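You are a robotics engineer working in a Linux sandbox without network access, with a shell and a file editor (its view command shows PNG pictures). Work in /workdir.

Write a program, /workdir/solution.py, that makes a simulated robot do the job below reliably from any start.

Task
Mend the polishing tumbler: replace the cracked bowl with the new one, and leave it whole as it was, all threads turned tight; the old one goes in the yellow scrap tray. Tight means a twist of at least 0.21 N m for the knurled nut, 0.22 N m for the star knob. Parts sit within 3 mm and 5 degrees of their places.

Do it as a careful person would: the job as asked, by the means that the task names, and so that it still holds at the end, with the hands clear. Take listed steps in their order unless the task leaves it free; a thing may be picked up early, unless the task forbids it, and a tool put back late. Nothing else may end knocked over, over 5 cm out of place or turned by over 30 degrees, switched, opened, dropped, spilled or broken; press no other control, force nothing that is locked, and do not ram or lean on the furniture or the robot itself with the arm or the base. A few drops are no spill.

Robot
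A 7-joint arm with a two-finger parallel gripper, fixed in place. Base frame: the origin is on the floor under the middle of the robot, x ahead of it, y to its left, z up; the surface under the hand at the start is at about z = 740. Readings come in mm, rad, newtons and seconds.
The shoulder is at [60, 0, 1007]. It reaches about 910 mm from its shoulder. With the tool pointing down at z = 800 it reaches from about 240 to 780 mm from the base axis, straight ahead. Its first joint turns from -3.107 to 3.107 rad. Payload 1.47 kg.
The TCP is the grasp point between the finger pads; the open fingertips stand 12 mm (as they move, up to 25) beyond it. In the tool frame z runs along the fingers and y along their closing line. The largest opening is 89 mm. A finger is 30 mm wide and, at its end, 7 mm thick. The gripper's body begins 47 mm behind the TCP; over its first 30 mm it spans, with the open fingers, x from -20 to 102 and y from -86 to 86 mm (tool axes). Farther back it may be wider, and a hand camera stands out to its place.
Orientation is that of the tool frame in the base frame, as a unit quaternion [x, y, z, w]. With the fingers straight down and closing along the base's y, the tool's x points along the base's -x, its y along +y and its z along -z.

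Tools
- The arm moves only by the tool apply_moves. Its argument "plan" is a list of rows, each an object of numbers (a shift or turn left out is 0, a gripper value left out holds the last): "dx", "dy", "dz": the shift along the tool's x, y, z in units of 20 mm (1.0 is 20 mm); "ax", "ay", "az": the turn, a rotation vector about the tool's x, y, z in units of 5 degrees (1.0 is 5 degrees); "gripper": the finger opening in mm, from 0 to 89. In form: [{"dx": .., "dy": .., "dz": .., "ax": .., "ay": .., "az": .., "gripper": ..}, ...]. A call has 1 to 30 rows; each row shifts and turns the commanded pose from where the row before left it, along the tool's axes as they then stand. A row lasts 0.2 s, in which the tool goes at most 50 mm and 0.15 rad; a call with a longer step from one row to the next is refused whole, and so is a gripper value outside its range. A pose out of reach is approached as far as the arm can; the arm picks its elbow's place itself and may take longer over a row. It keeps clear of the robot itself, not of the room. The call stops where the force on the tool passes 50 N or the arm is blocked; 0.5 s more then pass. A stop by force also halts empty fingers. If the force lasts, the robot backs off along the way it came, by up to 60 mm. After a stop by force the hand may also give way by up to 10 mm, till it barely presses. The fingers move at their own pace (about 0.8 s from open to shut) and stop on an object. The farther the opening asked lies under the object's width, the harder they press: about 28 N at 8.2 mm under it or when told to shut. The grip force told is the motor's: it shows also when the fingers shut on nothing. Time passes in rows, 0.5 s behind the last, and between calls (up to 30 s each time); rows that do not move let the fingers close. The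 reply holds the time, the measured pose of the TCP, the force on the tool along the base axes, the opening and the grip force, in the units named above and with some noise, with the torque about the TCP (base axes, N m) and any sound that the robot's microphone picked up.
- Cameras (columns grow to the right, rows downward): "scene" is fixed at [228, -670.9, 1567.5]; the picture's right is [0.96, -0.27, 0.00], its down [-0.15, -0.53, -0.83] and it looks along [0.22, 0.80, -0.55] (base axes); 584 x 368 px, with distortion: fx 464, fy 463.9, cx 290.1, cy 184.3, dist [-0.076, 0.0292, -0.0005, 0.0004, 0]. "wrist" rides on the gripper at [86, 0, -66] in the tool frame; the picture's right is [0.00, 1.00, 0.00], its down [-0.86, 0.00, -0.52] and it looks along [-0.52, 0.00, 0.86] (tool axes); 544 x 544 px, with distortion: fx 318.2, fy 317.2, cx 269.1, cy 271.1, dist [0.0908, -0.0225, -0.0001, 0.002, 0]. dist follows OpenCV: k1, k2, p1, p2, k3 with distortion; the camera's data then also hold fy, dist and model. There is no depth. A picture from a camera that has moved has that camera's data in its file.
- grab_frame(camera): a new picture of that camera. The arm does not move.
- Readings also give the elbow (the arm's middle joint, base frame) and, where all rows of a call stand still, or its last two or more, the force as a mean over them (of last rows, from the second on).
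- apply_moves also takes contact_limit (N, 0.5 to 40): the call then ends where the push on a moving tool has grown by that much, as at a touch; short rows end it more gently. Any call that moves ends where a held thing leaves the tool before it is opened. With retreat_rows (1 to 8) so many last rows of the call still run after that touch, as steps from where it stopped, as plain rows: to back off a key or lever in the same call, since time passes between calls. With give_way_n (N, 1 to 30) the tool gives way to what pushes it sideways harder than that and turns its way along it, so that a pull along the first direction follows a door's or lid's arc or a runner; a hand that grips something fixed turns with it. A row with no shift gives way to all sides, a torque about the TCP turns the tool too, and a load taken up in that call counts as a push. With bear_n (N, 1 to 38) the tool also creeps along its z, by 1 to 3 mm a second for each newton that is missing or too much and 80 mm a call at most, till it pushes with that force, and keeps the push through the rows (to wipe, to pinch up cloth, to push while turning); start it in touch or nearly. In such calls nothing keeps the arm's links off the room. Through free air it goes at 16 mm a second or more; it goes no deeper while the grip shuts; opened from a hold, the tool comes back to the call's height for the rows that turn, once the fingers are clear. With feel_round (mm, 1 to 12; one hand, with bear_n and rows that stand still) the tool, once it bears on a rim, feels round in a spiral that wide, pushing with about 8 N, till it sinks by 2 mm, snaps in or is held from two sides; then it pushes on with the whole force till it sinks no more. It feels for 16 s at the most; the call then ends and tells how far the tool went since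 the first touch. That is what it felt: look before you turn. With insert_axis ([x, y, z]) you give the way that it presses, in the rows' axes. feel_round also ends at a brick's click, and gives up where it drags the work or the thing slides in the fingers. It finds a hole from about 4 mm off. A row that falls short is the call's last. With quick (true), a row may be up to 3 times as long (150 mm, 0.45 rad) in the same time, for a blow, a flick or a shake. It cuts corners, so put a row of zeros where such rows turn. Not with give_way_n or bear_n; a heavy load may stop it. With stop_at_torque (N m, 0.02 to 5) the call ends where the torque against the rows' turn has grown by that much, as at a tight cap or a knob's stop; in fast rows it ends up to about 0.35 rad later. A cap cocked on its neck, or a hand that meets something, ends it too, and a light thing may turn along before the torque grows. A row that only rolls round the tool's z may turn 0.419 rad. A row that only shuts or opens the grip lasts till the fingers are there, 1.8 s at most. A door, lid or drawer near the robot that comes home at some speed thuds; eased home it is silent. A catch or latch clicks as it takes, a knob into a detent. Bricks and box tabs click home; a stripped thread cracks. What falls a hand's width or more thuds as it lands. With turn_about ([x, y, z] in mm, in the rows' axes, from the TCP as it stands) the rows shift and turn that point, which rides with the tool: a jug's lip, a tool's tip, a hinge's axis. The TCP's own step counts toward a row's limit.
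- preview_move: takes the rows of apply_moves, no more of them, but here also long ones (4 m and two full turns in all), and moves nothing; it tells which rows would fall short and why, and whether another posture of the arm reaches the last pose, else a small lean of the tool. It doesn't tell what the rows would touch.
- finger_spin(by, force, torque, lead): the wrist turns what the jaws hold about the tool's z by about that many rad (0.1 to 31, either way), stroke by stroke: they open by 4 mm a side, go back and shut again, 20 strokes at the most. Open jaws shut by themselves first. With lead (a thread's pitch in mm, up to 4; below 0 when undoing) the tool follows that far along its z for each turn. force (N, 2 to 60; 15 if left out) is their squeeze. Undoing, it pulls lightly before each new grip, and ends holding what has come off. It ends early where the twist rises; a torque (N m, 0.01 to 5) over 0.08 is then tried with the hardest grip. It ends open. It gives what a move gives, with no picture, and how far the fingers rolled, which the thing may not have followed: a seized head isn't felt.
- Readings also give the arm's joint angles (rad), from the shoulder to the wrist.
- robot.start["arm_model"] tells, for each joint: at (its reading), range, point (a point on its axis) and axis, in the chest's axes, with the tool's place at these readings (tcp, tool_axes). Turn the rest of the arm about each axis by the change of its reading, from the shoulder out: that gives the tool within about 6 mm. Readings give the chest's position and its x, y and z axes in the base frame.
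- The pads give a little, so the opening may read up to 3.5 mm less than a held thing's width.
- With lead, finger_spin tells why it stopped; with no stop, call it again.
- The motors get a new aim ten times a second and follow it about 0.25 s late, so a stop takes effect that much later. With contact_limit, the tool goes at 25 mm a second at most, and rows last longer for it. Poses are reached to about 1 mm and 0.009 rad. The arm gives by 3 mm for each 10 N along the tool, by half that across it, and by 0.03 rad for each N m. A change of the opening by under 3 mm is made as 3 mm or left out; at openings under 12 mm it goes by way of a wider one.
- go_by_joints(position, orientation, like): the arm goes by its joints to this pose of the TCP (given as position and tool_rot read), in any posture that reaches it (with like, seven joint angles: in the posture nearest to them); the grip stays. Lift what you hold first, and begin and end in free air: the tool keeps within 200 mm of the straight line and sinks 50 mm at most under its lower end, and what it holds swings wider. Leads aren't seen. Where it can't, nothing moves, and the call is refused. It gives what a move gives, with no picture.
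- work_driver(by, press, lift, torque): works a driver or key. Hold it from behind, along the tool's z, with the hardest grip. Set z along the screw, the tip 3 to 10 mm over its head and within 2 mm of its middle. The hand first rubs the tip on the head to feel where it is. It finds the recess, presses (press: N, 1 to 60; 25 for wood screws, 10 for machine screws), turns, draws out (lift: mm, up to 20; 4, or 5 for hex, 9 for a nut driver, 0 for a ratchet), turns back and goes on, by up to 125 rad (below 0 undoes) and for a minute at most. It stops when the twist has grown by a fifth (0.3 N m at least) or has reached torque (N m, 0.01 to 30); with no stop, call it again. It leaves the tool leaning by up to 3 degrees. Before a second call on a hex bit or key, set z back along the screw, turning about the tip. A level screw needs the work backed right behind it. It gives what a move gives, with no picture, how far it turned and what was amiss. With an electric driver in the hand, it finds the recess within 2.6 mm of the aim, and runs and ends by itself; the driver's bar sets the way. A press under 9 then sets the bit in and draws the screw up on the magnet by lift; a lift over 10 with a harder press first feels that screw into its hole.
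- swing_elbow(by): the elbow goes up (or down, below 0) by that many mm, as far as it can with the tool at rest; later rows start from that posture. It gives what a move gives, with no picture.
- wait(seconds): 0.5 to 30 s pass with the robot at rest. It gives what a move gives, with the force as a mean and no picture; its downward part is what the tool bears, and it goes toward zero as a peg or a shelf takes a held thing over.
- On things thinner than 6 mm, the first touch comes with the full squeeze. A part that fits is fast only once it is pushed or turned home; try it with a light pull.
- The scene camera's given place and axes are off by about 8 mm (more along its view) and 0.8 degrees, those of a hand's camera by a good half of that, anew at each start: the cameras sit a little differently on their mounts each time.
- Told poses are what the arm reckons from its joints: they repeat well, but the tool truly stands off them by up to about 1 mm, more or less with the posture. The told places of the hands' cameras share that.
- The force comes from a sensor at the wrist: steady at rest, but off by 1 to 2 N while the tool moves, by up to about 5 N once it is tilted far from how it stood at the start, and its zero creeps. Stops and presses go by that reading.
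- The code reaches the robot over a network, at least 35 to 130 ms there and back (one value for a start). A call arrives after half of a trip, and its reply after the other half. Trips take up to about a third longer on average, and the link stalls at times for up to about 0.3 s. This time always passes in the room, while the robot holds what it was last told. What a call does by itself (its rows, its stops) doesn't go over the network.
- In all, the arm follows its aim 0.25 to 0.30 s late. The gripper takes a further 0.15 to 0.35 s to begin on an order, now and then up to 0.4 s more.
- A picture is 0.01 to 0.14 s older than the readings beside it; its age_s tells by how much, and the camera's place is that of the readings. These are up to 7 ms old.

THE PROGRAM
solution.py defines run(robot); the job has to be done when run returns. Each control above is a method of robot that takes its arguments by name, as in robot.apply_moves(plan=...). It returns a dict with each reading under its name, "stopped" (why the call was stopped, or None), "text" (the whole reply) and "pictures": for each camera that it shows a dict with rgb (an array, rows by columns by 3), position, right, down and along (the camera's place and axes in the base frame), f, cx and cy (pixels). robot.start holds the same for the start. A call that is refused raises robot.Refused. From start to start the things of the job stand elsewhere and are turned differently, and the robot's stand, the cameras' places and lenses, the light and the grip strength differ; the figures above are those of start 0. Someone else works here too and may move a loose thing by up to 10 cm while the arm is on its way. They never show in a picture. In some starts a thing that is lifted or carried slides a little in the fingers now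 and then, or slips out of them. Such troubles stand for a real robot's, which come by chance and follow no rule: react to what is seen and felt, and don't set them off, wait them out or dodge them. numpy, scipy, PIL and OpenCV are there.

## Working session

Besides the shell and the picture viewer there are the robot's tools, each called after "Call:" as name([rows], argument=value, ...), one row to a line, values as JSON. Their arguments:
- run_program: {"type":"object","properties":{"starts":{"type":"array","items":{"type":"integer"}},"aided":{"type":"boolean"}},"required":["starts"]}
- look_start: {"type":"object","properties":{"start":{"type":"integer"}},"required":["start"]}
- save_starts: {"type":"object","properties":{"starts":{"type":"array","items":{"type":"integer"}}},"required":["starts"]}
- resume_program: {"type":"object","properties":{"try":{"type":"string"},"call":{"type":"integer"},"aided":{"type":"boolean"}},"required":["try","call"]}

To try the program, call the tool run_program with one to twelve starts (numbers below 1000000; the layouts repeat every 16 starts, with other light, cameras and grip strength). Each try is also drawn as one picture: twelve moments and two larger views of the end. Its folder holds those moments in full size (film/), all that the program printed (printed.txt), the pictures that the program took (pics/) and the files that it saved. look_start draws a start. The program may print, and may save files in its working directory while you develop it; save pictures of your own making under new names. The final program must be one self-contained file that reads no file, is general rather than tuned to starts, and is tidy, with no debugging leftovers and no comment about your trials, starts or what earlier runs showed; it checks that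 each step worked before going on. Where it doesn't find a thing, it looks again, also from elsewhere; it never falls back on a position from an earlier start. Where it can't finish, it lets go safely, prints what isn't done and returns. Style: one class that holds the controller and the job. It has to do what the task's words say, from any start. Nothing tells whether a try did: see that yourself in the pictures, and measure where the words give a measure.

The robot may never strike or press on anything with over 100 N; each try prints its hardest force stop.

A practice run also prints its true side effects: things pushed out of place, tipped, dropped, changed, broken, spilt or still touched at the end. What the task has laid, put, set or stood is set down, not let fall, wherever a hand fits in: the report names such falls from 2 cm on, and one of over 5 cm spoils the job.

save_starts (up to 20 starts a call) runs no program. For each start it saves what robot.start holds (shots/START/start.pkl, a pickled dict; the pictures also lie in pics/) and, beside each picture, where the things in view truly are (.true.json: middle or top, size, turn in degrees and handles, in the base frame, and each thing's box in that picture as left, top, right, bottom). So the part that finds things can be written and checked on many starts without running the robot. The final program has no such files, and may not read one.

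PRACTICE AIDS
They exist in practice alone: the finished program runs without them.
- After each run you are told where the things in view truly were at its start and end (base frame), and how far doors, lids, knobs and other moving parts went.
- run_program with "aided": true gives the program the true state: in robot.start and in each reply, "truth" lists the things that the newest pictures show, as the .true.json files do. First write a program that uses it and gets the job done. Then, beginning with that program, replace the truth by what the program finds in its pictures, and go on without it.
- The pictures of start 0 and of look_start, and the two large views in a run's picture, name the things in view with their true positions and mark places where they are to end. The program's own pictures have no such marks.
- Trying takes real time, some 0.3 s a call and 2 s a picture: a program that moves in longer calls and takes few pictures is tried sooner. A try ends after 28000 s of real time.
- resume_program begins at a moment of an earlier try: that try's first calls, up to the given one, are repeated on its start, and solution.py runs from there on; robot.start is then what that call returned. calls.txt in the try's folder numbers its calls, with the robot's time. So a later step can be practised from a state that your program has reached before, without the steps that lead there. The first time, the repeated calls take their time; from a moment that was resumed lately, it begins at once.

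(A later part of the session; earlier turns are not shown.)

Call:
run_program(starts=[48,49,50,51,52,53,54,55,56,57,60,63], aided=true)

```text
start 48: the program ran to its end; ended at 150 s after 71 calls; force stops 0; side effects: none; picture: runs/025_start48/film.png
truly, at the start (base frame, mm): tumbler base middle [509.0, 336.0, 843.0], turned -91.0 degrees; new bowl middle [489.0, 541.0, 775.0], turned -52.0 degrees; tumbler lid middle [509.0, 336.0, 907.0], turned -91.0 degrees; red fibre washer middle [509.0, 336.0, 928.0], turned -91.0 degrees; star knob middle [509.0, 336.0, 941.0], turned -91.0 degrees; cracked bowl middle [509.0, 336.0, 860.0], turned -91.0 degrees; yellow scrap tray top [560.0, 126.0, 744.0], turned 92.0 degrees
truly, at the end (base frame, mm): 
DROP knob #44 d147 z876
the star knob slipped from the fingers; looking for it again
the hand was stopped on its way to the star knob; looking for it again
Stopped: the star knob is out of reach. Not done: take off the star knob, take off the fibre washer, take off the lid, take off the knurled nut, take off the steel washer, take off the rubber cushion, scrap the cracked bowl, fit the new bowl, fit the rubber cushion, fit the steel washer, fit the knurled nut, fit the lid, fit the fibre washer, fit the star knob.
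t 149.6 calls 71

start 49: the program ran to its end; ended at 603 s after 328 calls; force stops 0; side effects: none; picture: runs/025_start49/film.png
truly, at the start (base frame, mm): tumbler base middle [635.0, 314.0, 843.0], turned -122.0 degrees; new bowl middle [478.0, 546.0, 775.0], turned -110.0 degrees; tumbler lid middle [635.0, 314.0, 907.0], turned -122.0 degrees; red fibre washer middle [635.0, 314.0, 928.0], turned -122.0 degrees; star knob middle [635.0, 314.0, 941.0], turned -122.0 degrees; cracked bowl middle [635.0, 314.0, 860.0], turned -122.0 degrees; yellow scrap tray top [598.0, 95.0, 744.0], turned 90.0 degrees
truly, at the end (base frame, mm): tumbler base middle [635.0, 314.0, 843.0], turned -122.0 degrees; new bowl middle [634.0, 313.0, 860.0], turned 159.0 degrees; rubber cushion middle [606.0, 279.0, 837.0], turned 25.0 degrees; thick steel washer middle [440.0, 63.0, 755.0], turned 175.0 degrees; tumbler lid middle [462.0, 366.0, 758.0], turned -108.0 degrees; red fibre washer middle [441.0, 159.0, 756.0], turned -128.0 degrees; knurled nut middle [486.0, 236.0, 748.0], turned -94.0 degrees; star knob middle [590.0, 482.0, 750.0], turned 157.0 degrees; cracked bowl middle [601.0, 96.0, 779.0], turned -94.0 degrees; yellow scrap tray top [600.0, 95.0, 744.0], turned 90.0 degrees; tumbler leaflet middle [883.0, 342.0, 873.0], turned -91.0 degrees; yellow scrap tray middle [600.0, 95.0, 752.0], turned -90.0 degrees
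DROP old #151 d170 z1033
the cracked bowl slipped from the fingers; looking for it again
DROP new #188 d209 z933
the new bowl slipped from the fingers; looking for it again
DROP cushion #224 d44 z996
the rubber cushion slipped from the fingers; looking for it again
what looked like the rubber cushion is something else; looking for it again
what looked like the rubber cushion is something else; looking for it again
what looked like the rubber cushion is something else; looking for it again
what looked like the rubber cushion is something else; looking for it again
what looked like the rubber cushion is something else; looking for it again
what looked like the rubber cushion is something else; looking for it again
Stopped: the rubber cushion could not be moved. Not done: fit the rubber cushion, fit the steel washer, fit the knurled nut, fit the lid, fit the fibre washer, fit the star knob.
t 602.8 calls 328

start 50: the program ran to its end; ended at 608 s after 290 calls; force stops 0; side effects: none; picture: runs/025_start50/film.png
truly, at the start (base frame, mm): tumbler base middle [482.0, 486.0, 843.0], turned -91.0 degrees; new bowl middle [441.0, 677.0, 775.0], turned -95.0 degrees; tumbler lid middle [482.0, 486.0, 907.0], turned -91.0 degrees; star knob middle [482.0, 486.0, 941.0], turned -91.0 degrees; cracked bowl middle [482.0, 486.0, 860.0], turned -91.0 degrees; yellow scrap tray top [541.0, 258.0, 744.0], turned 83.0 degrees; yellow scrap tray middle [541.0, 258.0, 752.0], turned -97.0 degrees; ribbed washer rest middle [388.0, 260.0, 746.0], turned -90.0 degrees
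truly, at the end (base frame, mm): tumbler base middle [482.0, 486.0, 843.0], turned -91.0 degrees; new bowl middle [481.0, 487.0, 860.0], turned -88.0 degrees; rubber cushion middle [481.0, 486.0, 875.0], turned 110.0 degrees; thick steel washer middle [482.0, 487.0, 881.0], turned -87.0 degrees; tumbler lid middle [740.0, 198.0, 758.0], turned -123.0 degrees; red fibre washer middle [388.0, 210.0, 756.0], turned -63.0 degrees; knurled nut middle [717.0, 674.0, 748.0], turned 125.0 degrees; star knob middle [630.0, 390.0, 750.0], turned -71.0 degrees; cracked bowl middle [543.0, 260.0, 779.0], turned -29.0 degrees; tumbler leaflet middle [839.0, 500.0, 873.0], turned -99.0 degrees; yellow scrap tray middle [541.0, 258.0, 752.0], turned -97.0 degrees; bore cleaner bottle middle [622.0, 874.0, 790.0], turned -90.0 degrees; ribbed washer rest middle [388.0, 256.0, 746.0], turned -89.0 degrees
DROP cushion #186 d60 z981
the rubber cushion slipped from the fingers; looking for it again
DROP nut #260 d121 z938
the knurled nut slipped from the fingers; looking for it again
what looked like the knurled nut is something else; looking for it again
Stopped: the knurled nut is out of reach. Not done: fit the knurled nut, fit the lid, fit the fibre washer, fit the star knob.
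t 608.3 calls 290

start 51: the program ran to its end; ended at 667 s after 359 calls; force stops 0; side effects: none; picture: runs/025_start51/film.png
truly, at the start (base frame, mm): tumbler base middle [368.0, 365.0, 843.0], turned -108.0 degrees; new bowl middle [345.0, 557.0, 775.0], turned -88.0 degrees; tumbler lid middle [368.0, 365.0, 907.0], turned -108.0 degrees; red fibre washer middle [368.0, 365.0, 928.0], turned -108.0 degrees; star knob middle [368.0, 365.0, 941.0], turned -108.0 degrees; cracked bowl middle [368.0, 365.0, 860.0], turned -108.0 degrees; yellow scrap tray top [505.0, 155.0, 744.0], turned 91.0 degrees
truly, at the end (base frame, mm): tumbler base middle [368.0, 365.0, 843.0], turned -108.0 degrees; new bowl middle [369.0, 365.0, 860.0], turned -19.0 degrees; rubber cushion middle [368.0, 364.0, 875.0], turned 162.0 degrees; thick steel washer middle [368.0, 365.0, 881.0], turned -110.0 degrees; tumbler lid middle [529.0, 460.0, 758.0], turned -116.0 degrees; red fibre washer middle [339.0, 159.0, 756.0], turned -112.0 degrees; knurled nut middle [529.0, 430.0, 763.0], turned 173.0 degrees; star knob middle [534.0, 306.0, 750.0], turned -90.0 degrees; cracked bowl middle [507.0, 154.0, 779.0], turned -58.0 degrees; yellow scrap tray top [505.0, 155.0, 744.0], turned 91.0 degrees; ribbed washer rest middle [338.0, 160.0, 746.0], turned -90.0 degrees; yellow scrap tray middle [505.0, 155.0, 752.0], turned -89.0 degrees
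DROP cushion #186 d100 z945
the rubber cushion slipped from the fingers; looking for it again
the knurled nut was missed; looking for it again
DROP nut #272 d135 z917
the knurled nut slipped from the fingers; looking for it again
what looked like the knurled nut is something else; looking for it again
what looked like the knurled nut is something else; looking for it again
what looked like the knurled nut is something else; looking for it again
what looked like the knurled nut is something else; looking for it again
what looked like the knurled nut is something else; looking for it again
Stopped: the knurled nut could not be moved. Not done: fit the knurled nut, fit the lid, fit the fibre washer, fit the star knob.
t 666.8 calls 359

start 52: the program ran to its end; ended at 373 s after 171 calls; force stops 0; side effects: none; picture: runs/025_start52/film.png
truly, at the start (base frame, mm): tumbler base middle [489.0, 317.0, 843.0], turned -71.0 degrees; new bowl middle [500.0, 550.0, 775.0], turned -80.0 degrees; tumbler lid middle [489.0, 317.0, 907.0], turned -71.0 degrees; red fibre washer middle [489.0, 317.0, 928.0], turned -71.0 degrees; star knob middle [489.0, 317.0, 941.0], turned -71.0 degrees; cracked bowl middle [489.0, 317.0, 860.0], turned -71.0 degrees; yellow scrap tray top [580.0, 108.0, 744.0], turned 90.0 degrees; ribbed washer rest middle [438.0, 110.0, 746.0], turned -90.0 degrees; yellow scrap tray middle [580.0, 108.0, 752.0], turned -90.0 degrees
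truly, at the end (base frame, mm): tumbler base middle [489.0, 317.0, 843.0], turned -71.0 degrees; new bowl middle [500.0, 550.0, 775.0], turned -80.0 degrees; rubber cushion middle [489.0, 317.0, 875.0], turned -70.0 degrees; thick steel washer middle [475.0, 223.0, 742.0], turned -49.0 degrees; tumbler lid middle [673.0, 306.0, 758.0], turned -77.0 degrees; red fibre washer middle [439.0, 62.0, 756.0], turned -141.0 degrees; knurled nut middle [582.0, 460.0, 748.0], turned -175.0 degrees; star knob middle [630.0, 427.0, 750.0], turned -12.0 degrees; cracked bowl middle [489.0, 317.0, 860.0], turned -71.0 degrees; yellow scrap tray top [580.0, 108.0, 744.0], turned 90.0 degrees; ribbed washer rest middle [438.0, 110.0, 746.0], turned -90.0 degrees; yellow scrap tray middle [580.0, 108.0, 752.0], turned -90.0 degrees
DROP knob #44 d169 z897
the star knob slipped from the fingers; looking for it again
DROP lid #96 d175 z963
the lid slipped from the fingers; looking for it again
DROP steel #158 d120 z944
the steel washer slipped from the fingers; looking for it again
Stopped: the steel washer is out of reach. Not done: take off the steel washer, take off the rubber cushion, scrap the cracked bowl, fit the new bowl, fit the rubber cushion, fit the steel washer, fit the knurled nut, fit the lid, fit the fibre washer, fit the star knob.
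t 373.3 calls 171

start 53: the program ran to its end; ended at 130 s after 57 calls; force stops 0; side effects: none; picture: runs/025_start53/film.png
truly, at the start (base frame, mm): tumbler base middle [467.0, 520.0, 843.0], turned -106.0 degrees; new bowl middle [451.0, 723.0, 775.0], turned -78.0 degrees; tumbler lid middle [467.0, 520.0, 907.0], turned -106.0 degrees; star knob middle [467.0, 520.0, 941.0], turned -106.0 degrees; cracked bowl middle [467.0, 520.0, 860.0], turned -106.0 degrees; yellow scrap tray top [552.0, 305.0, 744.0], turned 88.0 degrees; ribbed washer rest middle [388.0, 310.0, 746.0], turned -90.0 degrees; yellow scrap tray middle [552.0, 305.0, 752.0], turned -92.0 degrees
truly, at the end (base frame, mm): tumbler base middle [467.0, 520.0, 843.0], turned -106.0 degrees; new bowl middle [451.0, 723.0, 775.0], turned -78.0 degrees; tumbler lid middle [467.0, 520.0, 907.0], turned -106.0 degrees; red fibre washer middle [467.0, 520.0, 928.0], turned -106.0 degrees; star knob middle [620.0, 564.0, 759.0], turned 80.0 degrees; cracked bowl middle [467.0, 520.0, 860.0], turned -106.0 degrees; tumbler leaflet middle [827.0, 603.0, 873.0], turned -106.0 degrees; yellow scrap tray middle [552.0, 305.0, 752.0], turned -92.0 degrees; ribbed washer rest middle [388.0, 310.0, 746.0], turned -90.0 degrees
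DROP knob #44 d103 z946
the star knob slipped from the fingers; looking for it again
Stopped: the star knob is out of reach. Not done: take off the star knob, take off the fibre washer, take off the lid, take off the knurled nut, take off the steel washer, take off the rubber cushion, scrap the cracked bowl, fit the new bowl, fit the rubber cushion, fit the steel washer, fit the knurled nut, fit the lid, fit the fibre washer, fit the star knob.
t 130.3 calls 57

start 54: the program ran to its end; ended at 661 s after 340 calls; force stops 1, the hardest at 50 N; side effects: none; picture: runs/025_start54/film.png
truly, at the start (base frame, mm): tumbler base middle [486.0, 372.0, 843.0], turned -89.0 degrees; new bowl middle [444.0, 569.0, 775.0], turned -90.0 degrees; tumbler lid middle [486.0, 372.0, 907.0], turned -89.0 degrees; red fibre washer middle [486.0, 372.0, 928.0], turned -89.0 degrees; star knob middle [486.0, 372.0, 941.0], turned -89.0 degrees; cracked bowl middle [486.0, 372.0, 860.0], turned -89.0 degrees; yellow scrap tray top [535.0, 166.0, 744.0], turned 92.0 degrees; yellow scrap tray middle [535.0, 166.0, 752.0], turned -88.0 degrees; ribbed washer rest middle [338.0, 160.0, 746.0], turned -90.0 degrees
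truly, at the end (base frame, mm): 
DROP fibre #60 d279 z846
the fibre washer slipped from the fingers; looking for it again
DROP nut #123 d148 z847
the knurled nut slipped from the fingers; looking for it again
the hand was stopped on its way to the knurled nut; looking for it again
DROP cushion #200 d207 z846
the rubber cushion slipped from the fingers; looking for it again
the rubber cushion was missed; looking for it again
the rubber cushion was missed; looking for it again
the rubber cushion was missed; looking for it again
DROP old #293 d284 z967
the cracked bowl slipped from the fingers; looking for it again
Stopped: enough. Not done: fit the rubber cushion, fit the steel washer, fit the knurled nut, fit the lid, fit the fibre washer, fit the star knob.
t 660.8 calls 340

start 55: the program ran to its end; ended at 1027 s after 498 calls; force stops 0; side effects: none; picture: runs/025_start55/film.png
truly, at the start (base frame, mm): tumbler base middle [418.0, 422.0, 843.0], turned -113.0 degrees; new bowl middle [371.0, 622.0, 775.0], turned -80.0 degrees; tumbler lid middle [418.0, 422.0, 907.0], turned -113.0 degrees; star knob middle [418.0, 422.0, 941.0], turned -113.0 degrees; cracked bowl middle [418.0, 422.0, 860.0], turned -113.0 degrees; yellow scrap tray top [498.0, 195.0, 744.0], turned 90.0 degrees; ribbed washer rest middle [338.0, 210.0, 746.0], turned -90.0 degrees; yellow scrap tray middle [498.0, 195.0, 752.0], turned -90.0 degrees
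truly, at the end (base frame, mm): tumbler base middle [418.0, 422.0, 843.0], turned -114.0 degrees; new bowl middle [418.0, 421.0, 860.0], turned 180.0 degrees; tumbler lid middle [418.0, 422.0, 907.0], turned -124.0 degrees; red fibre washer middle [419.0, 422.0, 928.0], turned -113.0 degrees; star knob middle [418.0, 422.0, 941.0], turned -39.0 degrees; cracked bowl middle [501.0, 196.0, 779.0], turned -58.0 degrees; yellow scrap tray top [498.0, 195.0, 744.0], turned 90.0 degrees; ribbed washer rest middle [336.0, 210.0, 746.0], turned -88.0 degrees; yellow scrap tray middle [498.0, 195.0, 752.0], turned -90.0 degrees; tumbler leaflet middle [766.0, 393.0, 873.0], turned -79.0 degrees
the lid slipped from the fingers; looking for it again
the rubber cushion slipped from the fingers; looking for it again
the rubber cushion did not go on the stud; looking for it again
the rubber cushion slipped from the fingers; looking for it again
the steel washer slipped from the fingers; looking for it again
DROP nut #363 d161 z871
the knurled nut slipped from the fingers; looking for it again
The tumbler is mended.
t 1026.5 calls 498

start 56: the program ran to its end; ended at 759 s after 390 calls; force stops 0; side effects: none; picture: runs/025_start56/film.png
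truly, at the start (base frame, mm): tumbler base middle [422.0, 303.0, 843.0], turned -108.0 degrees; new bowl middle [511.0, 531.0, 775.0], turned -91.0 degrees; tumbler lid middle [422.0, 303.0, 907.0], turned -108.0 degrees; red fibre washer middle [422.0, 303.0, 928.0], turned -108.0 degrees; star knob middle [422.0, 303.0, 941.0], turned -108.0 degrees; cracked bowl middle [422.0, 303.0, 860.0], turned -108.0 degrees; yellow scrap tray top [548.0, 95.0, 744.0], turned 90.0 degrees; ribbed washer rest middle [388.0, 110.0, 746.0], turned -90.0 degrees; yellow scrap tray middle [548.0, 95.0, 752.0], turned -90.0 degrees
truly, at the end (base frame, mm): tumbler base middle [422.0, 303.0, 843.0], turned -108.0 degrees; new bowl middle [422.0, 302.0, 860.0], turned 176.0 degrees; rubber cushion middle [422.0, 303.0, 875.0], turned -57.0 degrees; thick steel washer middle [422.0, 303.0, 881.0], turned -110.0 degrees; tumbler lid middle [600.0, 301.0, 758.0], turned -119.0 degrees; red fibre washer middle [388.0, 111.0, 756.0], turned -104.0 degrees; knurled nut middle [459.0, 324.0, 839.0], turned -67.0 degrees; star knob middle [558.0, 414.0, 750.0], turned 132.0 degrees; cracked bowl middle [549.0, 96.0, 779.0], turned -55.0 degrees; yellow scrap tray top [548.0, 95.0, 744.0], turned 90.0 degrees; yellow scrap tray middle [548.0, 95.0, 752.0], turned -90.0 degrees; tumbler leaflet middle [822.0, 290.0, 873.0], turned -72.0 degrees; ribbed washer rest middle [388.0, 110.0, 746.0], turned -90.0 degrees
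DROP cushion #186 d80 z956
the rubber cushion slipped from the fingers; looking for it again
DROP steel #236 d181 z876
the steel washer slipped from the fingers; looking for it again
DROP nut #285 d20 z996
the knurled nut slipped from the fingers; looking for it again
the knurled nut is not where it was; looking for it again
the knurled nut is not where it was; looking for it again
what looked like the knurled nut is something else; looking for it again
the knurled nut is not where it was; looking for it again
what looked like the knurled nut is something else; looking for it again
what looked like the knurled nut is something else; looking for it again
Stopped: the knurled nut could not be moved. Not done: fit the knurled nut, fit the lid, fit the fibre washer, fit the star knob.
t 759.2 calls 390

start 57: the program ran to its end; ended at 128 s after 57 calls; force stops 0; side effects: none; picture: runs/025_start57/film.png
truly, at the start (base frame, mm): tumbler base middle [517.0, 417.0, 843.0], turned -108.0 degrees; new bowl middle [424.0, 630.0, 775.0], turned -121.0 degrees; tumbler lid middle [517.0, 417.0, 907.0], turned -108.0 degrees; red fibre washer middle [517.0, 417.0, 928.0], turned -108.0 degrees; star knob middle [517.0, 417.0, 941.0], turned -108.0 degrees; cracked bowl middle [517.0, 417.0, 860.0], turned -108.0 degrees; yellow scrap tray top [517.0, 202.0, 744.0], turned 90.0 degrees
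truly, at the end (base frame, mm): 
DROP knob #44 d147 z906
the star knob slipped from the fingers; looking for it again
Stopped: the star knob is out of reach. Not done: take off the star knob, take off the fibre washer, take off the lid, take off the knurled nut, take off the steel washer, take off the rubber cushion, scrap the cracked bowl, fit the new bowl, fit the rubber cushion, fit the steel washer, fit the knurled nut, fit the lid, fit the fibre washer, fit the star knob.
t 128.4 calls 57

start 60: the program ran to its end; ended at 519 s after 271 calls; force stops 0; side effects: tumbler cushion on the floor; picture: runs/025_start60/film.png
truly, at the start (base frame, mm): tumbler base middle [333.0, 422.0, 843.0], turned -78.0 degrees; new bowl middle [399.0, 629.0, 775.0], turned -81.0 degrees; tumbler lid middle [333.0, 422.0, 907.0], turned -78.0 degrees; red fibre washer middle [333.0, 422.0, 928.0], turned -78.0 degrees; star knob middle [333.0, 422.0, 941.0], turned -78.0 degrees; cracked bowl middle [333.0, 422.0, 860.0], turned -78.0 degrees; yellow scrap tray top [448.0, 195.0, 744.0], turned 90.0 degrees
truly, at the end (base frame, mm): tumbler base middle [333.0, 422.0, 843.0], turned -78.0 degrees; new bowl middle [332.0, 423.0, 860.0], turned -161.0 degrees; rubber cushion middle [189.0, 151.0, 4.0], turned 13.0 degrees; thick steel washer middle [291.0, 162.0, 755.0], turned -48.0 degrees; tumbler lid middle [504.0, 480.0, 758.0], turned -88.0 degrees; red fibre washer middle [290.0, 209.0, 756.0], turned -92.0 degrees; knurled nut middle [556.0, 355.0, 748.0], turned -6.0 degrees; star knob middle [486.0, 341.0, 750.0], turned -66.0 degrees; cracked bowl middle [449.0, 194.0, 779.0], turned -28.0 degrees; yellow scrap tray top [448.0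, 195.0, 744.0], turned 90.0 degrees
DROP cushion #185 d128 z943
the rubber cushion slipped from the fingers; looking for it again
the rubber cushion cannot be found; looking for it again
the rubber cushion cannot be found; looking for it again
the rubber cushion cannot be found; looking for it again
the rubber cushion cannot be found; looking for it again
the rubber cushion cannot be found; looking for it again
the rubber cushion cannot be found; looking for it again
Stopped: the rubber cushion could not be moved. Not done: fit the rubber cushion, fit the steel washer, fit the knurled nut, fit the lid, fit the fibre washer, fit the star knob.
t 519.0 calls 271

start 63: the program ran to its end; ended at 674 s after 379 calls; force stops 0; side effects: none; picture: runs/025_start63/film.png
truly, at the start (base frame, mm): tumbler base middle [424.0, 310.0, 843.0], turned -64.0 degrees; new bowl middle [401.0, 549.0, 775.0], turned -94.0 degrees; tumbler lid middle [424.0, 310.0, 907.0], turned -64.0 degrees; red fibre washer middle [424.0, 310.0, 928.0], turned -64.0 degrees; star knob middle [424.0, 310.0, 941.0], turned -64.0 degrees; cracked bowl middle [424.0, 310.0, 860.0], turned -64.0 degrees; yellow scrap tray top [548.0, 95.0, 744.0], turned 90.0 degrees; ribbed washer rest middle [388.0, 110.0, 746.0], turned -90.0 degrees; yellow scrap tray middle [548.0, 95.0, 752.0], turned -90.0 degrees
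truly, at the end (base frame, mm): tumbler base middle [424.0, 310.0, 843.0], turned -64.0 degrees; new bowl middle [425.0, 311.0, 860.0], turned 166.0 degrees; rubber cushion middle [424.0, 310.0, 875.0], turned 148.0 degrees; thick steel washer middle [425.0, 310.0, 881.0], turned -64.0 degrees; tumbler lid middle [600.0, 352.0, 758.0], turned -72.0 degrees; red fibre washer middle [390.0, 105.0, 756.0], turned -61.0 degrees; star knob middle [583.0, 232.0, 750.0], turned -33.0 degrees; cracked bowl middle [551.0, 82.0, 779.0], turned -11.0 degrees; yellow scrap tray top [549.0, 86.0, 744.0], turned 90.0 degrees; yellow scrap tray middle [549.0, 86.0, 752.0], turned -90.0 degrees; ribbed washer rest middle [388.0, 110.0, 746.0], turned -90.0 degrees; tumbler leaflet middle [817.0, 260.0, 873.0], turned -104.0 degrees
DROP old #152 d318 z1034
the cracked bowl slipped from the fingers; looking for it again
the cracked bowl is not in the middle of the tray; looking for it again
DROP nut #278 d32 z996
the knurled nut slipped from the fingers; looking for it again
what looked like the knurled nut is something else; looking for it again
what looked like the knurled nut is something else; looking for it again
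what looked like the knurled nut is something else; looking for it again
what looked like the knurled nut is something else; looking for it again
the knurled nut is not where it was; looking for it again
what looked like the knurled nut is something else; looking for it again
Stopped: the knurled nut could not be moved. Not done: fit the knurled nut, fit the lid, fit the fibre washer, fit the star knob.
t 673.5 calls 379
```

```bash
cd /workdir; ls dev; ls runs | tail -20; wc -l dev/core.py; cat dev/tr.sh; cat dev/build.sh; cat /tmp/sub.py
```

```text
axes.py
base.py
berths.py
build.sh
cal.py
carries.py
col.py
core.py
core_v1.py
core_v2.py
core_v3.py
depth.py
depth2.py
geo.py
harness.py
kin.py
lay.py
load.py
maps.py
mont.py
mounts.pkl
offs.py
pic.py
replay.py
showmap.py
tr.sh
truth.py
x_a.py
x_chaos.py
x_drop.py
x_flip.py
x_hand.py
x_prev.py
x_rec.py
x_survey.py
x_tight.py
zoom.py
020_start43
021_start43
022_start43
023_start43
024_start35
024_start36
024_start39
024_start40
025_start48
025_start49
025_start50
025_start51
025_start52
025_start53
025_start54
025_start55
025_start56
025_start57
025_start60
025_start63
1178 dev/core.py
#!/bin/sh
# tr.sh RUN [grep-args]: compact trace
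cat /workdir/runs/$1/trace.txt | sed 's/stopped in row \([0-9]*\): the force on the tool changed.*/CONTACT/; s/{.contact_limit.: \([0-9.]*\)}/cl\1/; s/stopped in row \([0-9]*\): the torque grew.*/TORQUE\1/; s/{.stop_at_torque.: \([0-9.]*\)}/tq\1/; s/, /,/g' | cut -c1-${2:-170}
#!/bin/sh
# build.sh [extra.py]: development build of solution.py
cd /workdir/dev; cat core.py harness.py $1 > ../solution.py; python3 -m py_compile ../solution.py
s=open('/workdir/dev/core.py').read()
def sub(a,b):
    global s
    assert s.count(a)==1,(s.count(a),a)
    s=s.replace(a,b)
def between(a,b,new):
    global s
    assert s.count(a)==1,(s.count(a),a)
    i=s.index(a); j=s.index(b,i); s=s[:i]+new+s[j:]
def save(): open('/workdir/dev/core.py','w').write(s)
```

```bash
cd /workdir; sed -n 1,420p dev/core.py
```

```text
"""Replaces the cracked bowl of a polishing tumbler.

Knob, fibre washer, lid, nut, steel washer and cushion come off the stud and are
laid aside, the cracked bowl goes in the scrap tray, the new one goes on, and the
parts go back in reverse order, with nut and knob turned tight.

Lengths are in mm and angles in rad. The hand's attitude is a roll (0: camera on
the side away from the robot) and a tilt about the fingers' closing line.
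LookupError means that a part is not where it should be and has to be fetched
anew; RuntimeError means that the job cannot go on.
"""
from contextlib import suppress
from itertools import product
from types import SimpleNamespace

import cv2
import numpy as np
from scipy import ndimage
from scipy.optimize import least_squares
from scipy.spatial.transform import Rotation

UP = np.array([0.0, 0.0, 1.0])
SHOULDER = np.array([60.0, 0.0, 1007.0])
ARM_SPAN = 643.0            # shoulder to wrist, a little short of full stretch
WRIST_BACK = 247.0          # wrist behind the TCP ...
WRIST_ASIDE = 76.0          # ... and beside the tool's axis
PALM_BACK = 46.0
PAD = 24.0                  # from the TCP to where the fingertips pinch
FINGER_HALF = 15.0
GIVE = 0.3                  # mm of giving way for each newton from the side
ROLL_LIMIT = 2.2
PITCH = 1.0
STROKE_RISE = PITCH * ROLL_LIMIT / np.pi
TIGHT = 0.30                # N m

# Heights are those over a bench at BENCH; a touch ties the arm's readings to them.
BENCH = 740.0
TRAY_FLOOR = BENCH + 4
REST_TOP = BENCH + 13
STUD_TOP = BENCH + 206
PLATE_RADIUS = 50.0         # of the plate that the bowl stands on
BOSS = 22.0                 # radius of the lid's handle
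CRUISE = STUD_TOP + 50      # TCP height at which small parts clear the tumbler
BOWL_CRUISE = STUD_TOP + 88
HOVER = 80.0                # over a place on the bench; below this the hand feels its way
RIM_GRIP = 73.0             # a bowl is held by its wall, this far from its axis

# seat: foot's height in the tumbler; hold: TCP over the foot; width: between the pads;
# rim, bore: (radius, height) of visible circles; face: ring (radii, height) with the
# colour tint (log red/green, log blue/green) and shade (log brightness), against the bench.
PARTS = dict(
    knob=dict(name='star knob', seat=191, height=20, hold=26.5, width=37.5, thread=6.2,
              rim=(17.5, 20), bore=(3.3, 20), face=(5, 13, 20), tint=(0, .03), shade=(-1.7, -.45)),
    fibre=dict(name='fibre washer', seat=185, height=6, hold=25.6, width=27.5,
               rim=(14, 6), bore=(4, 6), face=(6, 12, 6), tint=(.75, -.12), shade=(-1.5, 0)),
    lid=dict(name='lid', seat=149, height=36, hold=38, width=42.5,
             rim=(78.05, 9), bore=(3.7, 36), face=(40, 72, 11), tint=(.03, -.07), shade=(-.2, .6)),
    nut=dict(name='knurled nut', seat=144, height=16, hold=26.5, width=27.2, thread=6.5,
             rim=(13.5, 16), bore=(4.2, 16), face=(6, 11, 16), tint=(.23, -.78), shade=(-1.2, .5)),
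    steel=dict(name='steel washer', seat=139, height=5, hold=25.6, width=28.9,
               rim=(14.5, 5), bore=(5.2, 5), face=(7, 13, 5), tint=(0, .04), shade=(-.6, .7)),
    cushion=dict(name='rubber cushion', seat=131, height=8, hold=26.5, width=35.7, shut=30,
                 rim=(18, 8), bore=(4.6, 8), face=(7, 16, 8), tint=(0, .02), shade=(-1.9, -.55)),
    old=dict(name='cracked bowl', seat=85, height=70, hold=76, width=5.1, bowl=True,
             rim=(75.5, 70), bore=(4.6, 46), face=(20, 66, 70), tint=(-.14, .1), shade=(-1.4, 0)),
    new=dict(name='new bowl', seat=85, height=70, hold=76, width=5.1, bowl=True,
             rim=(75.5, 70), bore=(4.6, 46), face=(20, 66, 70), tint=(-.65, .55), shade=(-1.5, 0)))
STACK = ('knob', 'fibre', 'lid', 'nut', 'steel', 'cushion')
TRAY = dict(size=(200, 200), z=BENCH + 22, tint=(.17, -.9), shade=(-1.0, .3))
REST = dict(size=(140, 44), z=BENCH + 6, tint=(.27, -.3), shade=(-1.1, -.1))
REST_SLOTS = (-48, 0, 48)
LID_TILTS = (0.0, 0.09, 0.17, 0.26, 0.35)
PICK_TILTS = np.radians((0, 10, 20, 28, 35, 42))
TOPPLE_TILTS = (np.pi / 3, -np.pi / 6)

CELL = 3.0                  # of the bench's map, which is centred on the shoulder
MAP_HALF = 330
LEVELS = BENCH + np.array([30, 75, 115, 160, 210, 265])


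class TumblerMender:
    """Holds the arm's controller, the vision, the map of the bench and the job."""

    def __init__(self, robot):
        self.robot = robot
        self.reading = robot.start
        self.datum = 0.0
        self.idle_force = np.zeros(3)
        self.mount = np.zeros(6)
        self.bench_colour = None
        self.axis = self.tray = self.rest = self.held = None
        self.parts = {key: SimpleNamespace(**{**dict(
            key=key, thread=0, shut=0, bowl=False, big=spec['rim'][0] > 40, at=None, booked=None,
            offset=None, fallen=False, heading=None, decoys=[], tried=[], on_stud=key != 'new'), **spec})
            for key, spec in PARTS.items()}
        for part in self.parts.values():
            part.seat += BENCH
        ticks = np.arange(-MAP_HALF, MAP_HALF + 1) * CELL
        self.cells = np.stack(np.meshgrid(ticks, ticks, indexing='ij'), -1) + SHOULDER[:2]
        self.votes = np.zeros(self.cells.shape[:2])
        self.bare = self.outside = None
        self.take_aim()

    # ------------------------------------------------------------------ geometry

    @staticmethod
    def bearing(point):
        return np.arctan2(point[..., 1] - SHOULDER[1], point[..., 0] - SHOULDER[0])

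    @staticmethod
    def yaw(angle):
        return Rotation.from_rotvec(np.multiply.outer(angle, UP)).as_matrix()

    def attitude(self, point, roll, tilt):
        """The tool's axes, as columns, for one TCP position or many."""
        lean = np.diag([1.0, -1.0, -1.0]) @ Rotation.from_rotvec([0, tilt, 0]).as_matrix()
        return self.yaw(self.bearing(point) - roll) @ lean

    def stance(self):
        """Roll and tilt of the commanded pose."""
        heading = np.arctan2(self.frame[0, 1], -self.frame[1, 1])
        roll = (self.bearing(self.point) - heading + np.pi) % (2 * np.pi) - np.pi
        tilt = np.arcsin(self.frame[2, 0])
        return roll, tilt if abs(tilt) > 0.03 else 0.0

    def tcp_for(self, foot, offset, roll):
        """Where the TCP stands when a part, held with this offset, has its foot there."""
        point = foot
        for _ in range(5):
            point = foot - self.yaw(self.bearing(point) - roll) @ offset
        return point

    def wrist(self, point, roll, tilt):
        along = self.attitude(point, roll, tilt)[..., 2]
        flange = point - WRIST_BACK * along
        inward = SHOULDER - flange
        inward -= along * np.sum(inward * along, -1, keepdims=True)
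        return flange + WRIST_ASIDE * inward / np.linalg.norm(inward, axis=-1, keepdims=True)

    def spare_reach(self, point, roll, tilt):
        return ARM_SPAN - np.linalg.norm(self.wrist(point, roll, tilt) - SHOULDER, axis=-1)

    def within_reach(self, point, roll, tilt):
        """The point, drawn toward the robot as far as it has to be."""
        point = np.array(point, float)
        outward = self.yaw(self.bearing(point))[..., 0]
        for _ in range(6):
            point += outward * np.minimum(0.0, self.spare_reach(point, roll, tilt))[..., None]
        return point

    @staticmethod
    def fingertip(gap):
        """How far the fingertips stand beyond the TCP."""
        return np.sqrt(55 ** 2 - (gap / 2 - 8.9) ** 2) - 30.04

    # ----------------------------------------------------------------------- arm

    def pose(self):
        return (np.array(self.reading['position']) - self.datum * UP,
                Rotation.from_quat(self.reading['tool_rot']).as_matrix())

    def take_aim(self):
        self.point, self.frame = self.pose()

    def rows(self, point, frame=None):
        """The rows that take the commanded pose straight to the given one."""
        frame = self.frame if frame is None else frame
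        shift, turn = point - self.point, Rotation.from_matrix(self.frame.T @ frame).as_rotvec()
        count = int(max(np.linalg.norm(shift) / 42, np.linalg.norm(turn) / 0.14)) + 1
        rows = []
        for share in np.arange(count) / count:
            axes = self.frame @ Rotation.from_rotvec(share * turn).as_matrix()
            step = np.append(axes.T @ shift / 20, np.degrees(turn) / 5) / count
            rows.append(dict(zip(('dx', 'dy', 'dz', 'ax', 'ay', 'az'), step.tolist())))
        self.point, self.frame = point, frame
        return rows

    def rows_to(self, point, roll, tilt, step=40.0):
        start, (roll0, tilt0) = self.point, self.stance()
        point = np.array(point, float)
        swing = abs(self.bearing(point) - roll - self.bearing(start) + roll0) + abs(tilt - tilt0)
        count = int(max(np.linalg.norm(point - start) / step, swing / 0.12)) + 1
        rows = []
        for share in np.arange(1, count + 1) / count:
            way = (roll0 + share * (roll - roll0), tilt0 + share * (tilt - tilt0))
            via = self.within_reach(start + share * (point - start), *way)
            rows += self.rows(via, self.attitude(via, *way))
        return rows

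    def rows_up(self, rise):
        return self.rows(self.point + rise * UP)

    def rows_roll(self, angle, pace=0.4):
        count = max(int(np.ceil(abs(angle) / pace - 1e-6)), 1)
        self.frame = self.frame @ self.yaw(angle)
        return [dict(az=float(np.degrees(angle / count) / 5)) for _ in range(count)]

    def send(self, rows, **limits):
        """Runs the rows; tells why they were stopped, or None."""
        for first in range(0, len(rows), 30):
            self.reading = self.robot.apply_moves(plan=rows[first:first + 30], **limits)
            if self.reading['stopped']:
                break
        stopped = self.reading['stopped']
        if not stopped and np.linalg.norm(self.pose()[0] - self.point) > 12:
            stopped = 'the arm fell short'
        if stopped:
            self.take_aim()
        return stopped

    def move(self, rows):
        """A move that nothing should stop."""
        stopped = self.send(rows)
        self.check_hold()
        if stopped:
            raise RuntimeError('a move was stopped: ' + stopped)

    def feel(self, z, force=3.0):
        """Goes straight up or down to a height, gently; tells whether it touched something."""
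        line, frame = self.point[:2], self.frame
        stopped = self.send(self.rows_up(z - self.point[2]), contact_limit=force)
        self.check_hold()
        if stopped:
            self.point, self.frame = np.append(line, self.point[2]), frame
        return bool(stopped)

    def grip(self, opening):
        self.send([dict(gripper=float(opening))])

    def anchor(self, point, roll, tilt, like=None):
        """Goes to a pose by the joints, which also ties the commanded pose down exactly."""
        point = np.array(point, float)
        frame = self.attitude(point, roll, tilt)
        self.reading = self.robot.go_by_joints(
            position=list(point + self.datum * UP), like=like or self.reading['joint angles'],
            orientation=list(Rotation.from_matrix(frame).as_quat()))
        self.point, self.frame = point, frame
        if self.reading['stopped']:
            self.take_aim()
        self.check_hold()
        if self.reading['stopped']:
            raise RuntimeError('a move was stopped: ' + self.reading['stopped'])

    def settle(self, point, roll, tilt):
        """Goes exactly to a pose in free air, and zeroes the force there."""
        self.move(self.rows_to(point, roll, tilt))
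        self.anchor(point, roll, tilt)
        self.idle_force = np.array(self.reading['ft_force'])

    def force(self):
        return np.array(self.reading['ft_force']) - self.idle_force

    def give_way(self):
        """The level shift that eases the force from the side."""
        return np.clip(GIVE * self.force(), -2, 2) * [1, 1, 0]

    def travel(self, point, roll, tilt=0.0):
        """Up, across above everything on the bench, and down to the point."""
        level = max(BOWL_CRUISE if self.held and self.held.bowl else CRUISE, point[2])
        rows = []
        if self.point[2] < level - 1:
            rows += self.rows_to([*self.point[:2], level], *self.stance()) + [{}]
        if not self.held and not self.stance()[1] and abs(roll - self.stance()[0]) > 1:
            rows += self.rows_roll(roll - self.stance()[0])
        rows += self.rows_to([*point[:2], level], roll, tilt)
        if point[2] < level:
            rows += [{}] + self.rows_to(point, roll, tilt)
        self.move(rows)

    def holds(self, part):
        return -3.0 < self.reading['finger_gap'] - part.width < 2.5

    def check_hold(self):
        part = self.held
        if part and ('left the tool' in (self.reading['stopped'] or '') or not self.holds(part)):
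            self.held, part.at = None, self.pose()[0] * [1, 1, 0] + BENCH * UP
            raise LookupError(f'the {part.name} slipped from the fingers')

    # -------------------------------------------------------------------- camera

    def look(self):
        picture = self.robot.grab_frame(camera='wrist')['pictures']['wrist']
        left, _, right = np.linalg.svd(np.array([picture[k] for k in ('right', 'down', 'along')]).T)
        rgb = np.asarray(picture['rgb'], np.float32)
        return SimpleNamespace(
            place=np.array(picture['position'], float), axes=left @ right, rgb=rgb,
            log=np.log(cv2.GaussianBlur(rgb, (0, 0), 0.7) + 12),
            lens=np.array([[picture['f'], 0, picture['cx']],
                           [0, picture.get('fy', picture['f']), picture['cy']], [0, 0, 1]]),
            dist=np.array(picture.get('dist', np.zeros(5)), float))

    def camera(self, view, mount=None):
        """The camera's place and axes, corrected for how it sits on its mount."""
        mount = self.mount if mount is None else mount
        return (view.place + view.axes @ mount[:3],
                view.axes @ Rotation.from_rotvec(mount[3:]).as_matrix())

    def project(self, view, points):
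        place, axes = self.camera(view)
        local = (points - place) @ axes
        x, y = (np.clip(local[..., k] / np.maximum(local[..., 2], 1e-3), -1.3, 1.3) for k in (0, 1))
        k1, k2, p1, p2, k3 = view.dist
        rr = x * x + y * y
        gain = 1 + rr * (k1 + rr * (k2 + rr * k3))
        flat = np.stack([x * gain + 2 * p1 * x * y + p2 * (rr + 2 * x * x),
                         y * gain + 2 * p2 * x * y + p1 * (rr + 2 * y * y)], -1)
        return (flat * view.lens.diagonal()[:2] + view.lens[:2, 2]).astype(np.float32)

    def sample(self, view, image, points):
        """The image's values at a 2-D array of points in space; NaN outside the picture."""
        return cv2.remap(image, self.project(view, points), None, cv2.INTER_LINEAR,
                         borderMode=cv2.BORDER_CONSTANT, borderValue=(np.nan,) * 3)

    def plane(self, view, grid, z):
        """Log colours of the picture on a level grid."""
        return self.sample(view, view.log, np.dstack([grid, np.full(grid.shape[:2], z)]))

    def meet(self, view, rays, z, mount=None):
        place, axes = self.camera(view, mount)
        rays = rays @ axes.T
        return place[:2] + rays[:, :2] * ((z - place[2]) / rays[:, 2:])

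    def pixel_size(self, view, point):
        place, axes = self.camera(view)
        return max((point - place) @ axes[:, 2], 50.0) / view.lens[0, 0]

    # -------------------------------------------------------------------- vision

    def tones(self, colours):
        """Shade and the two tints of log colours, against the bench."""
        red, green, blue = np.moveaxis(colours - self.bench_colour, -1, 0)
        return (red + green + blue) / 3, red - green, blue - green

    def matches(self, colours, tint, shade):
        level, red, blue = self.tones(colours)
        slack = 0.07 + 0.33 * np.hypot(*tint)
        return (np.hypot(red - tint[0], blue - tint[1]) < slack) & (shade[0] < level) & (level < shade[1])

    @staticmethod
    def ring_mean(image, inner, outer, weight=None):
        reach = int(outer + 2)
        u, v = np.mgrid[-reach:reach + 1, -reach:reach + 1]
        kernel = np.clip(np.minimum(np.hypot(u, v) - inner, outer - np.hypot(u, v)) + 1, 0, 1)
        kernel = kernel / kernel.sum() * (weight(2 * np.arctan2(v, u)) if weight else 1)
        return cv2.filter2D(image.astype(np.float32), -1, kernel.astype(np.float32),
                            borderType=cv2.BORDER_CONSTANT)

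    def ring_score(self, colours, radius):
        """For each cell, how well edges follow a circle of that many cells round it (to 1)."""
        du, dv = (np.nan_to_num(d) for d in np.gradient(colours, axis=(0, 1)))
        uu, uv, vv = (du * du).sum(2), (du * dv).sum(2), (dv * dv).sum(2)
        norm = uu + vv + 0.02 ** 2
        return (self.ring_mean((uu - vv) / norm, radius, radius, np.cos)
                + self.ring_mean(2 * uv / norm, radius, radius, np.sin))

    @staticmethod
    def grid(centre, half, step):
        ticks = np.arange(-int(half / step), int(half / step) + 1) * step
        return np.stack(np.meshgrid(ticks, ticks, indexing='ij'), -1) + centre[:2]

    def outline(self, view, centre, radius, slack, count=48):
        """Viewing rays through the strongest edge near a level circle, all the way round."""
        step = self.pixel_size(view, centre) / 3
        radii = radius + np.arange(-int(slack / step) - 7, int(slack / step) + 8) * step
        spokes = self.yaw(np.linspace(0, 2 * np.pi, count, endpoint=False))[..., 0]
        colours = self.sample(view, view.rgb, centre + radii[None, :, None] * spokes[:, None])
        edge = np.linalg.norm(ndimage.gaussian_filter1d(colours, 2.0, axis=1, order=1), axis=2)
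        seen = np.isfinite(edge).all(1)
        peak = np.nan_to_num(edge[:, 6:-6]).argmax(1) + 6
        before, top, after = (edge[np.arange(count), peak + k] for k in (-1, 0, 1))
        good = seen & (top > before) & (top > after) & (top > 0.5)
        if not good.any():
            return np.zeros((0, 3))
        found = radii[peak] + step / 2 * (before - after) / np.minimum(before - 2 * top + after, -1e-9)
        pixels = self.project(view, (centre + found[:, None] * spokes)[good])
        flat = cv2.undistortPoints(pixels[:, None].astype(float), view.lens, view.dist)[:, 0]
        return np.column_stack([flat, np.ones(len(flat))])

    def refine(self, view, foot, circles):
        """Fits concentric level circles, each (radius, height), to the edges near them."""
        slack = 2.0 * self.pixel_size(view, foot)
        edges = [(radius, self.meet(view, self.outline(view, foot + rise * UP, radius, slack), foot[2] + rise))
                 for radius, rise in circles]
        if sum(len(points) for _, points in edges) < 10:
            return foot

        def misfit(centre):
            return np.concatenate([np.linalg.norm(points - centre, axis=1) - radius for radius, points in edges])
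        return np.append(least_squares(misfit, foot[:2], loss='cauchy', f_scale=slack / 4).x, foot[2])

    def circle(self, view, centre, radius, reach):
        """The best level circle of that radius near a place, and its score."""
        step = max(0.6 * self.pixel_size(view, centre), radius / 80)
        grid = self.grid(centre, radius + reach + 3 * step, step)
        score = self.ring_score(self.plane(view, grid, centre[2]), radius / step)
        score[np.linalg.norm(grid - centre[:2], axis=2) > reach] = -1
        best = np.unravel_index(score.argmax(), score.shape)
        return self.refine(view, np.append(grid[best], centre[2]), [(radius, 0)]), score[best]

    def possible(self, view, part, places, centre, reach):
        """Which places are within reach of a centre, in sight, by the bare bench and not another part's."""
        free = np.linalg.norm(places - centre[:2], axis=-1) <= reach
        if self.bare is not None and centre[2] < LEVELS[0]:
            hidden = self.hidden_by(view, self.axis, 76, STUD_TOP - 48)
            free &= self.read((self.distances(self.bare) < 40) & ~hidden & ~self.outside, places)
        for decoy in part.decoys:
            free &= np.linalg.norm(places - decoy[:2], axis=-1) > 15
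        for other in self.parts.values():
            if other is not part and not other.on_stud and other.at is not None:
                free &= np.linalg.norm(places - other.at[:2], axis=-1) > (
                    BOSS if other.key == 'lid' else other.rim[0])
        return free

    def spot(self, view, part, foot, reach):
        """Looks for a level part within reach of a place: its foot and a score, or None."""
        step = max(0.7 * self.pixel_size(view, foot), part.rim[0] / 60, reach / 400)
        grid = self.grid(foot, part.rim[0] + reach + 4 * step, step)
        colours = self.plane(view, grid, foot[2] + part.face[2])
        span = part.face[0] / step, part.face[1] / step
        seen = self.ring_mean(np.isfinite(colours[..., 0]), *span)
```

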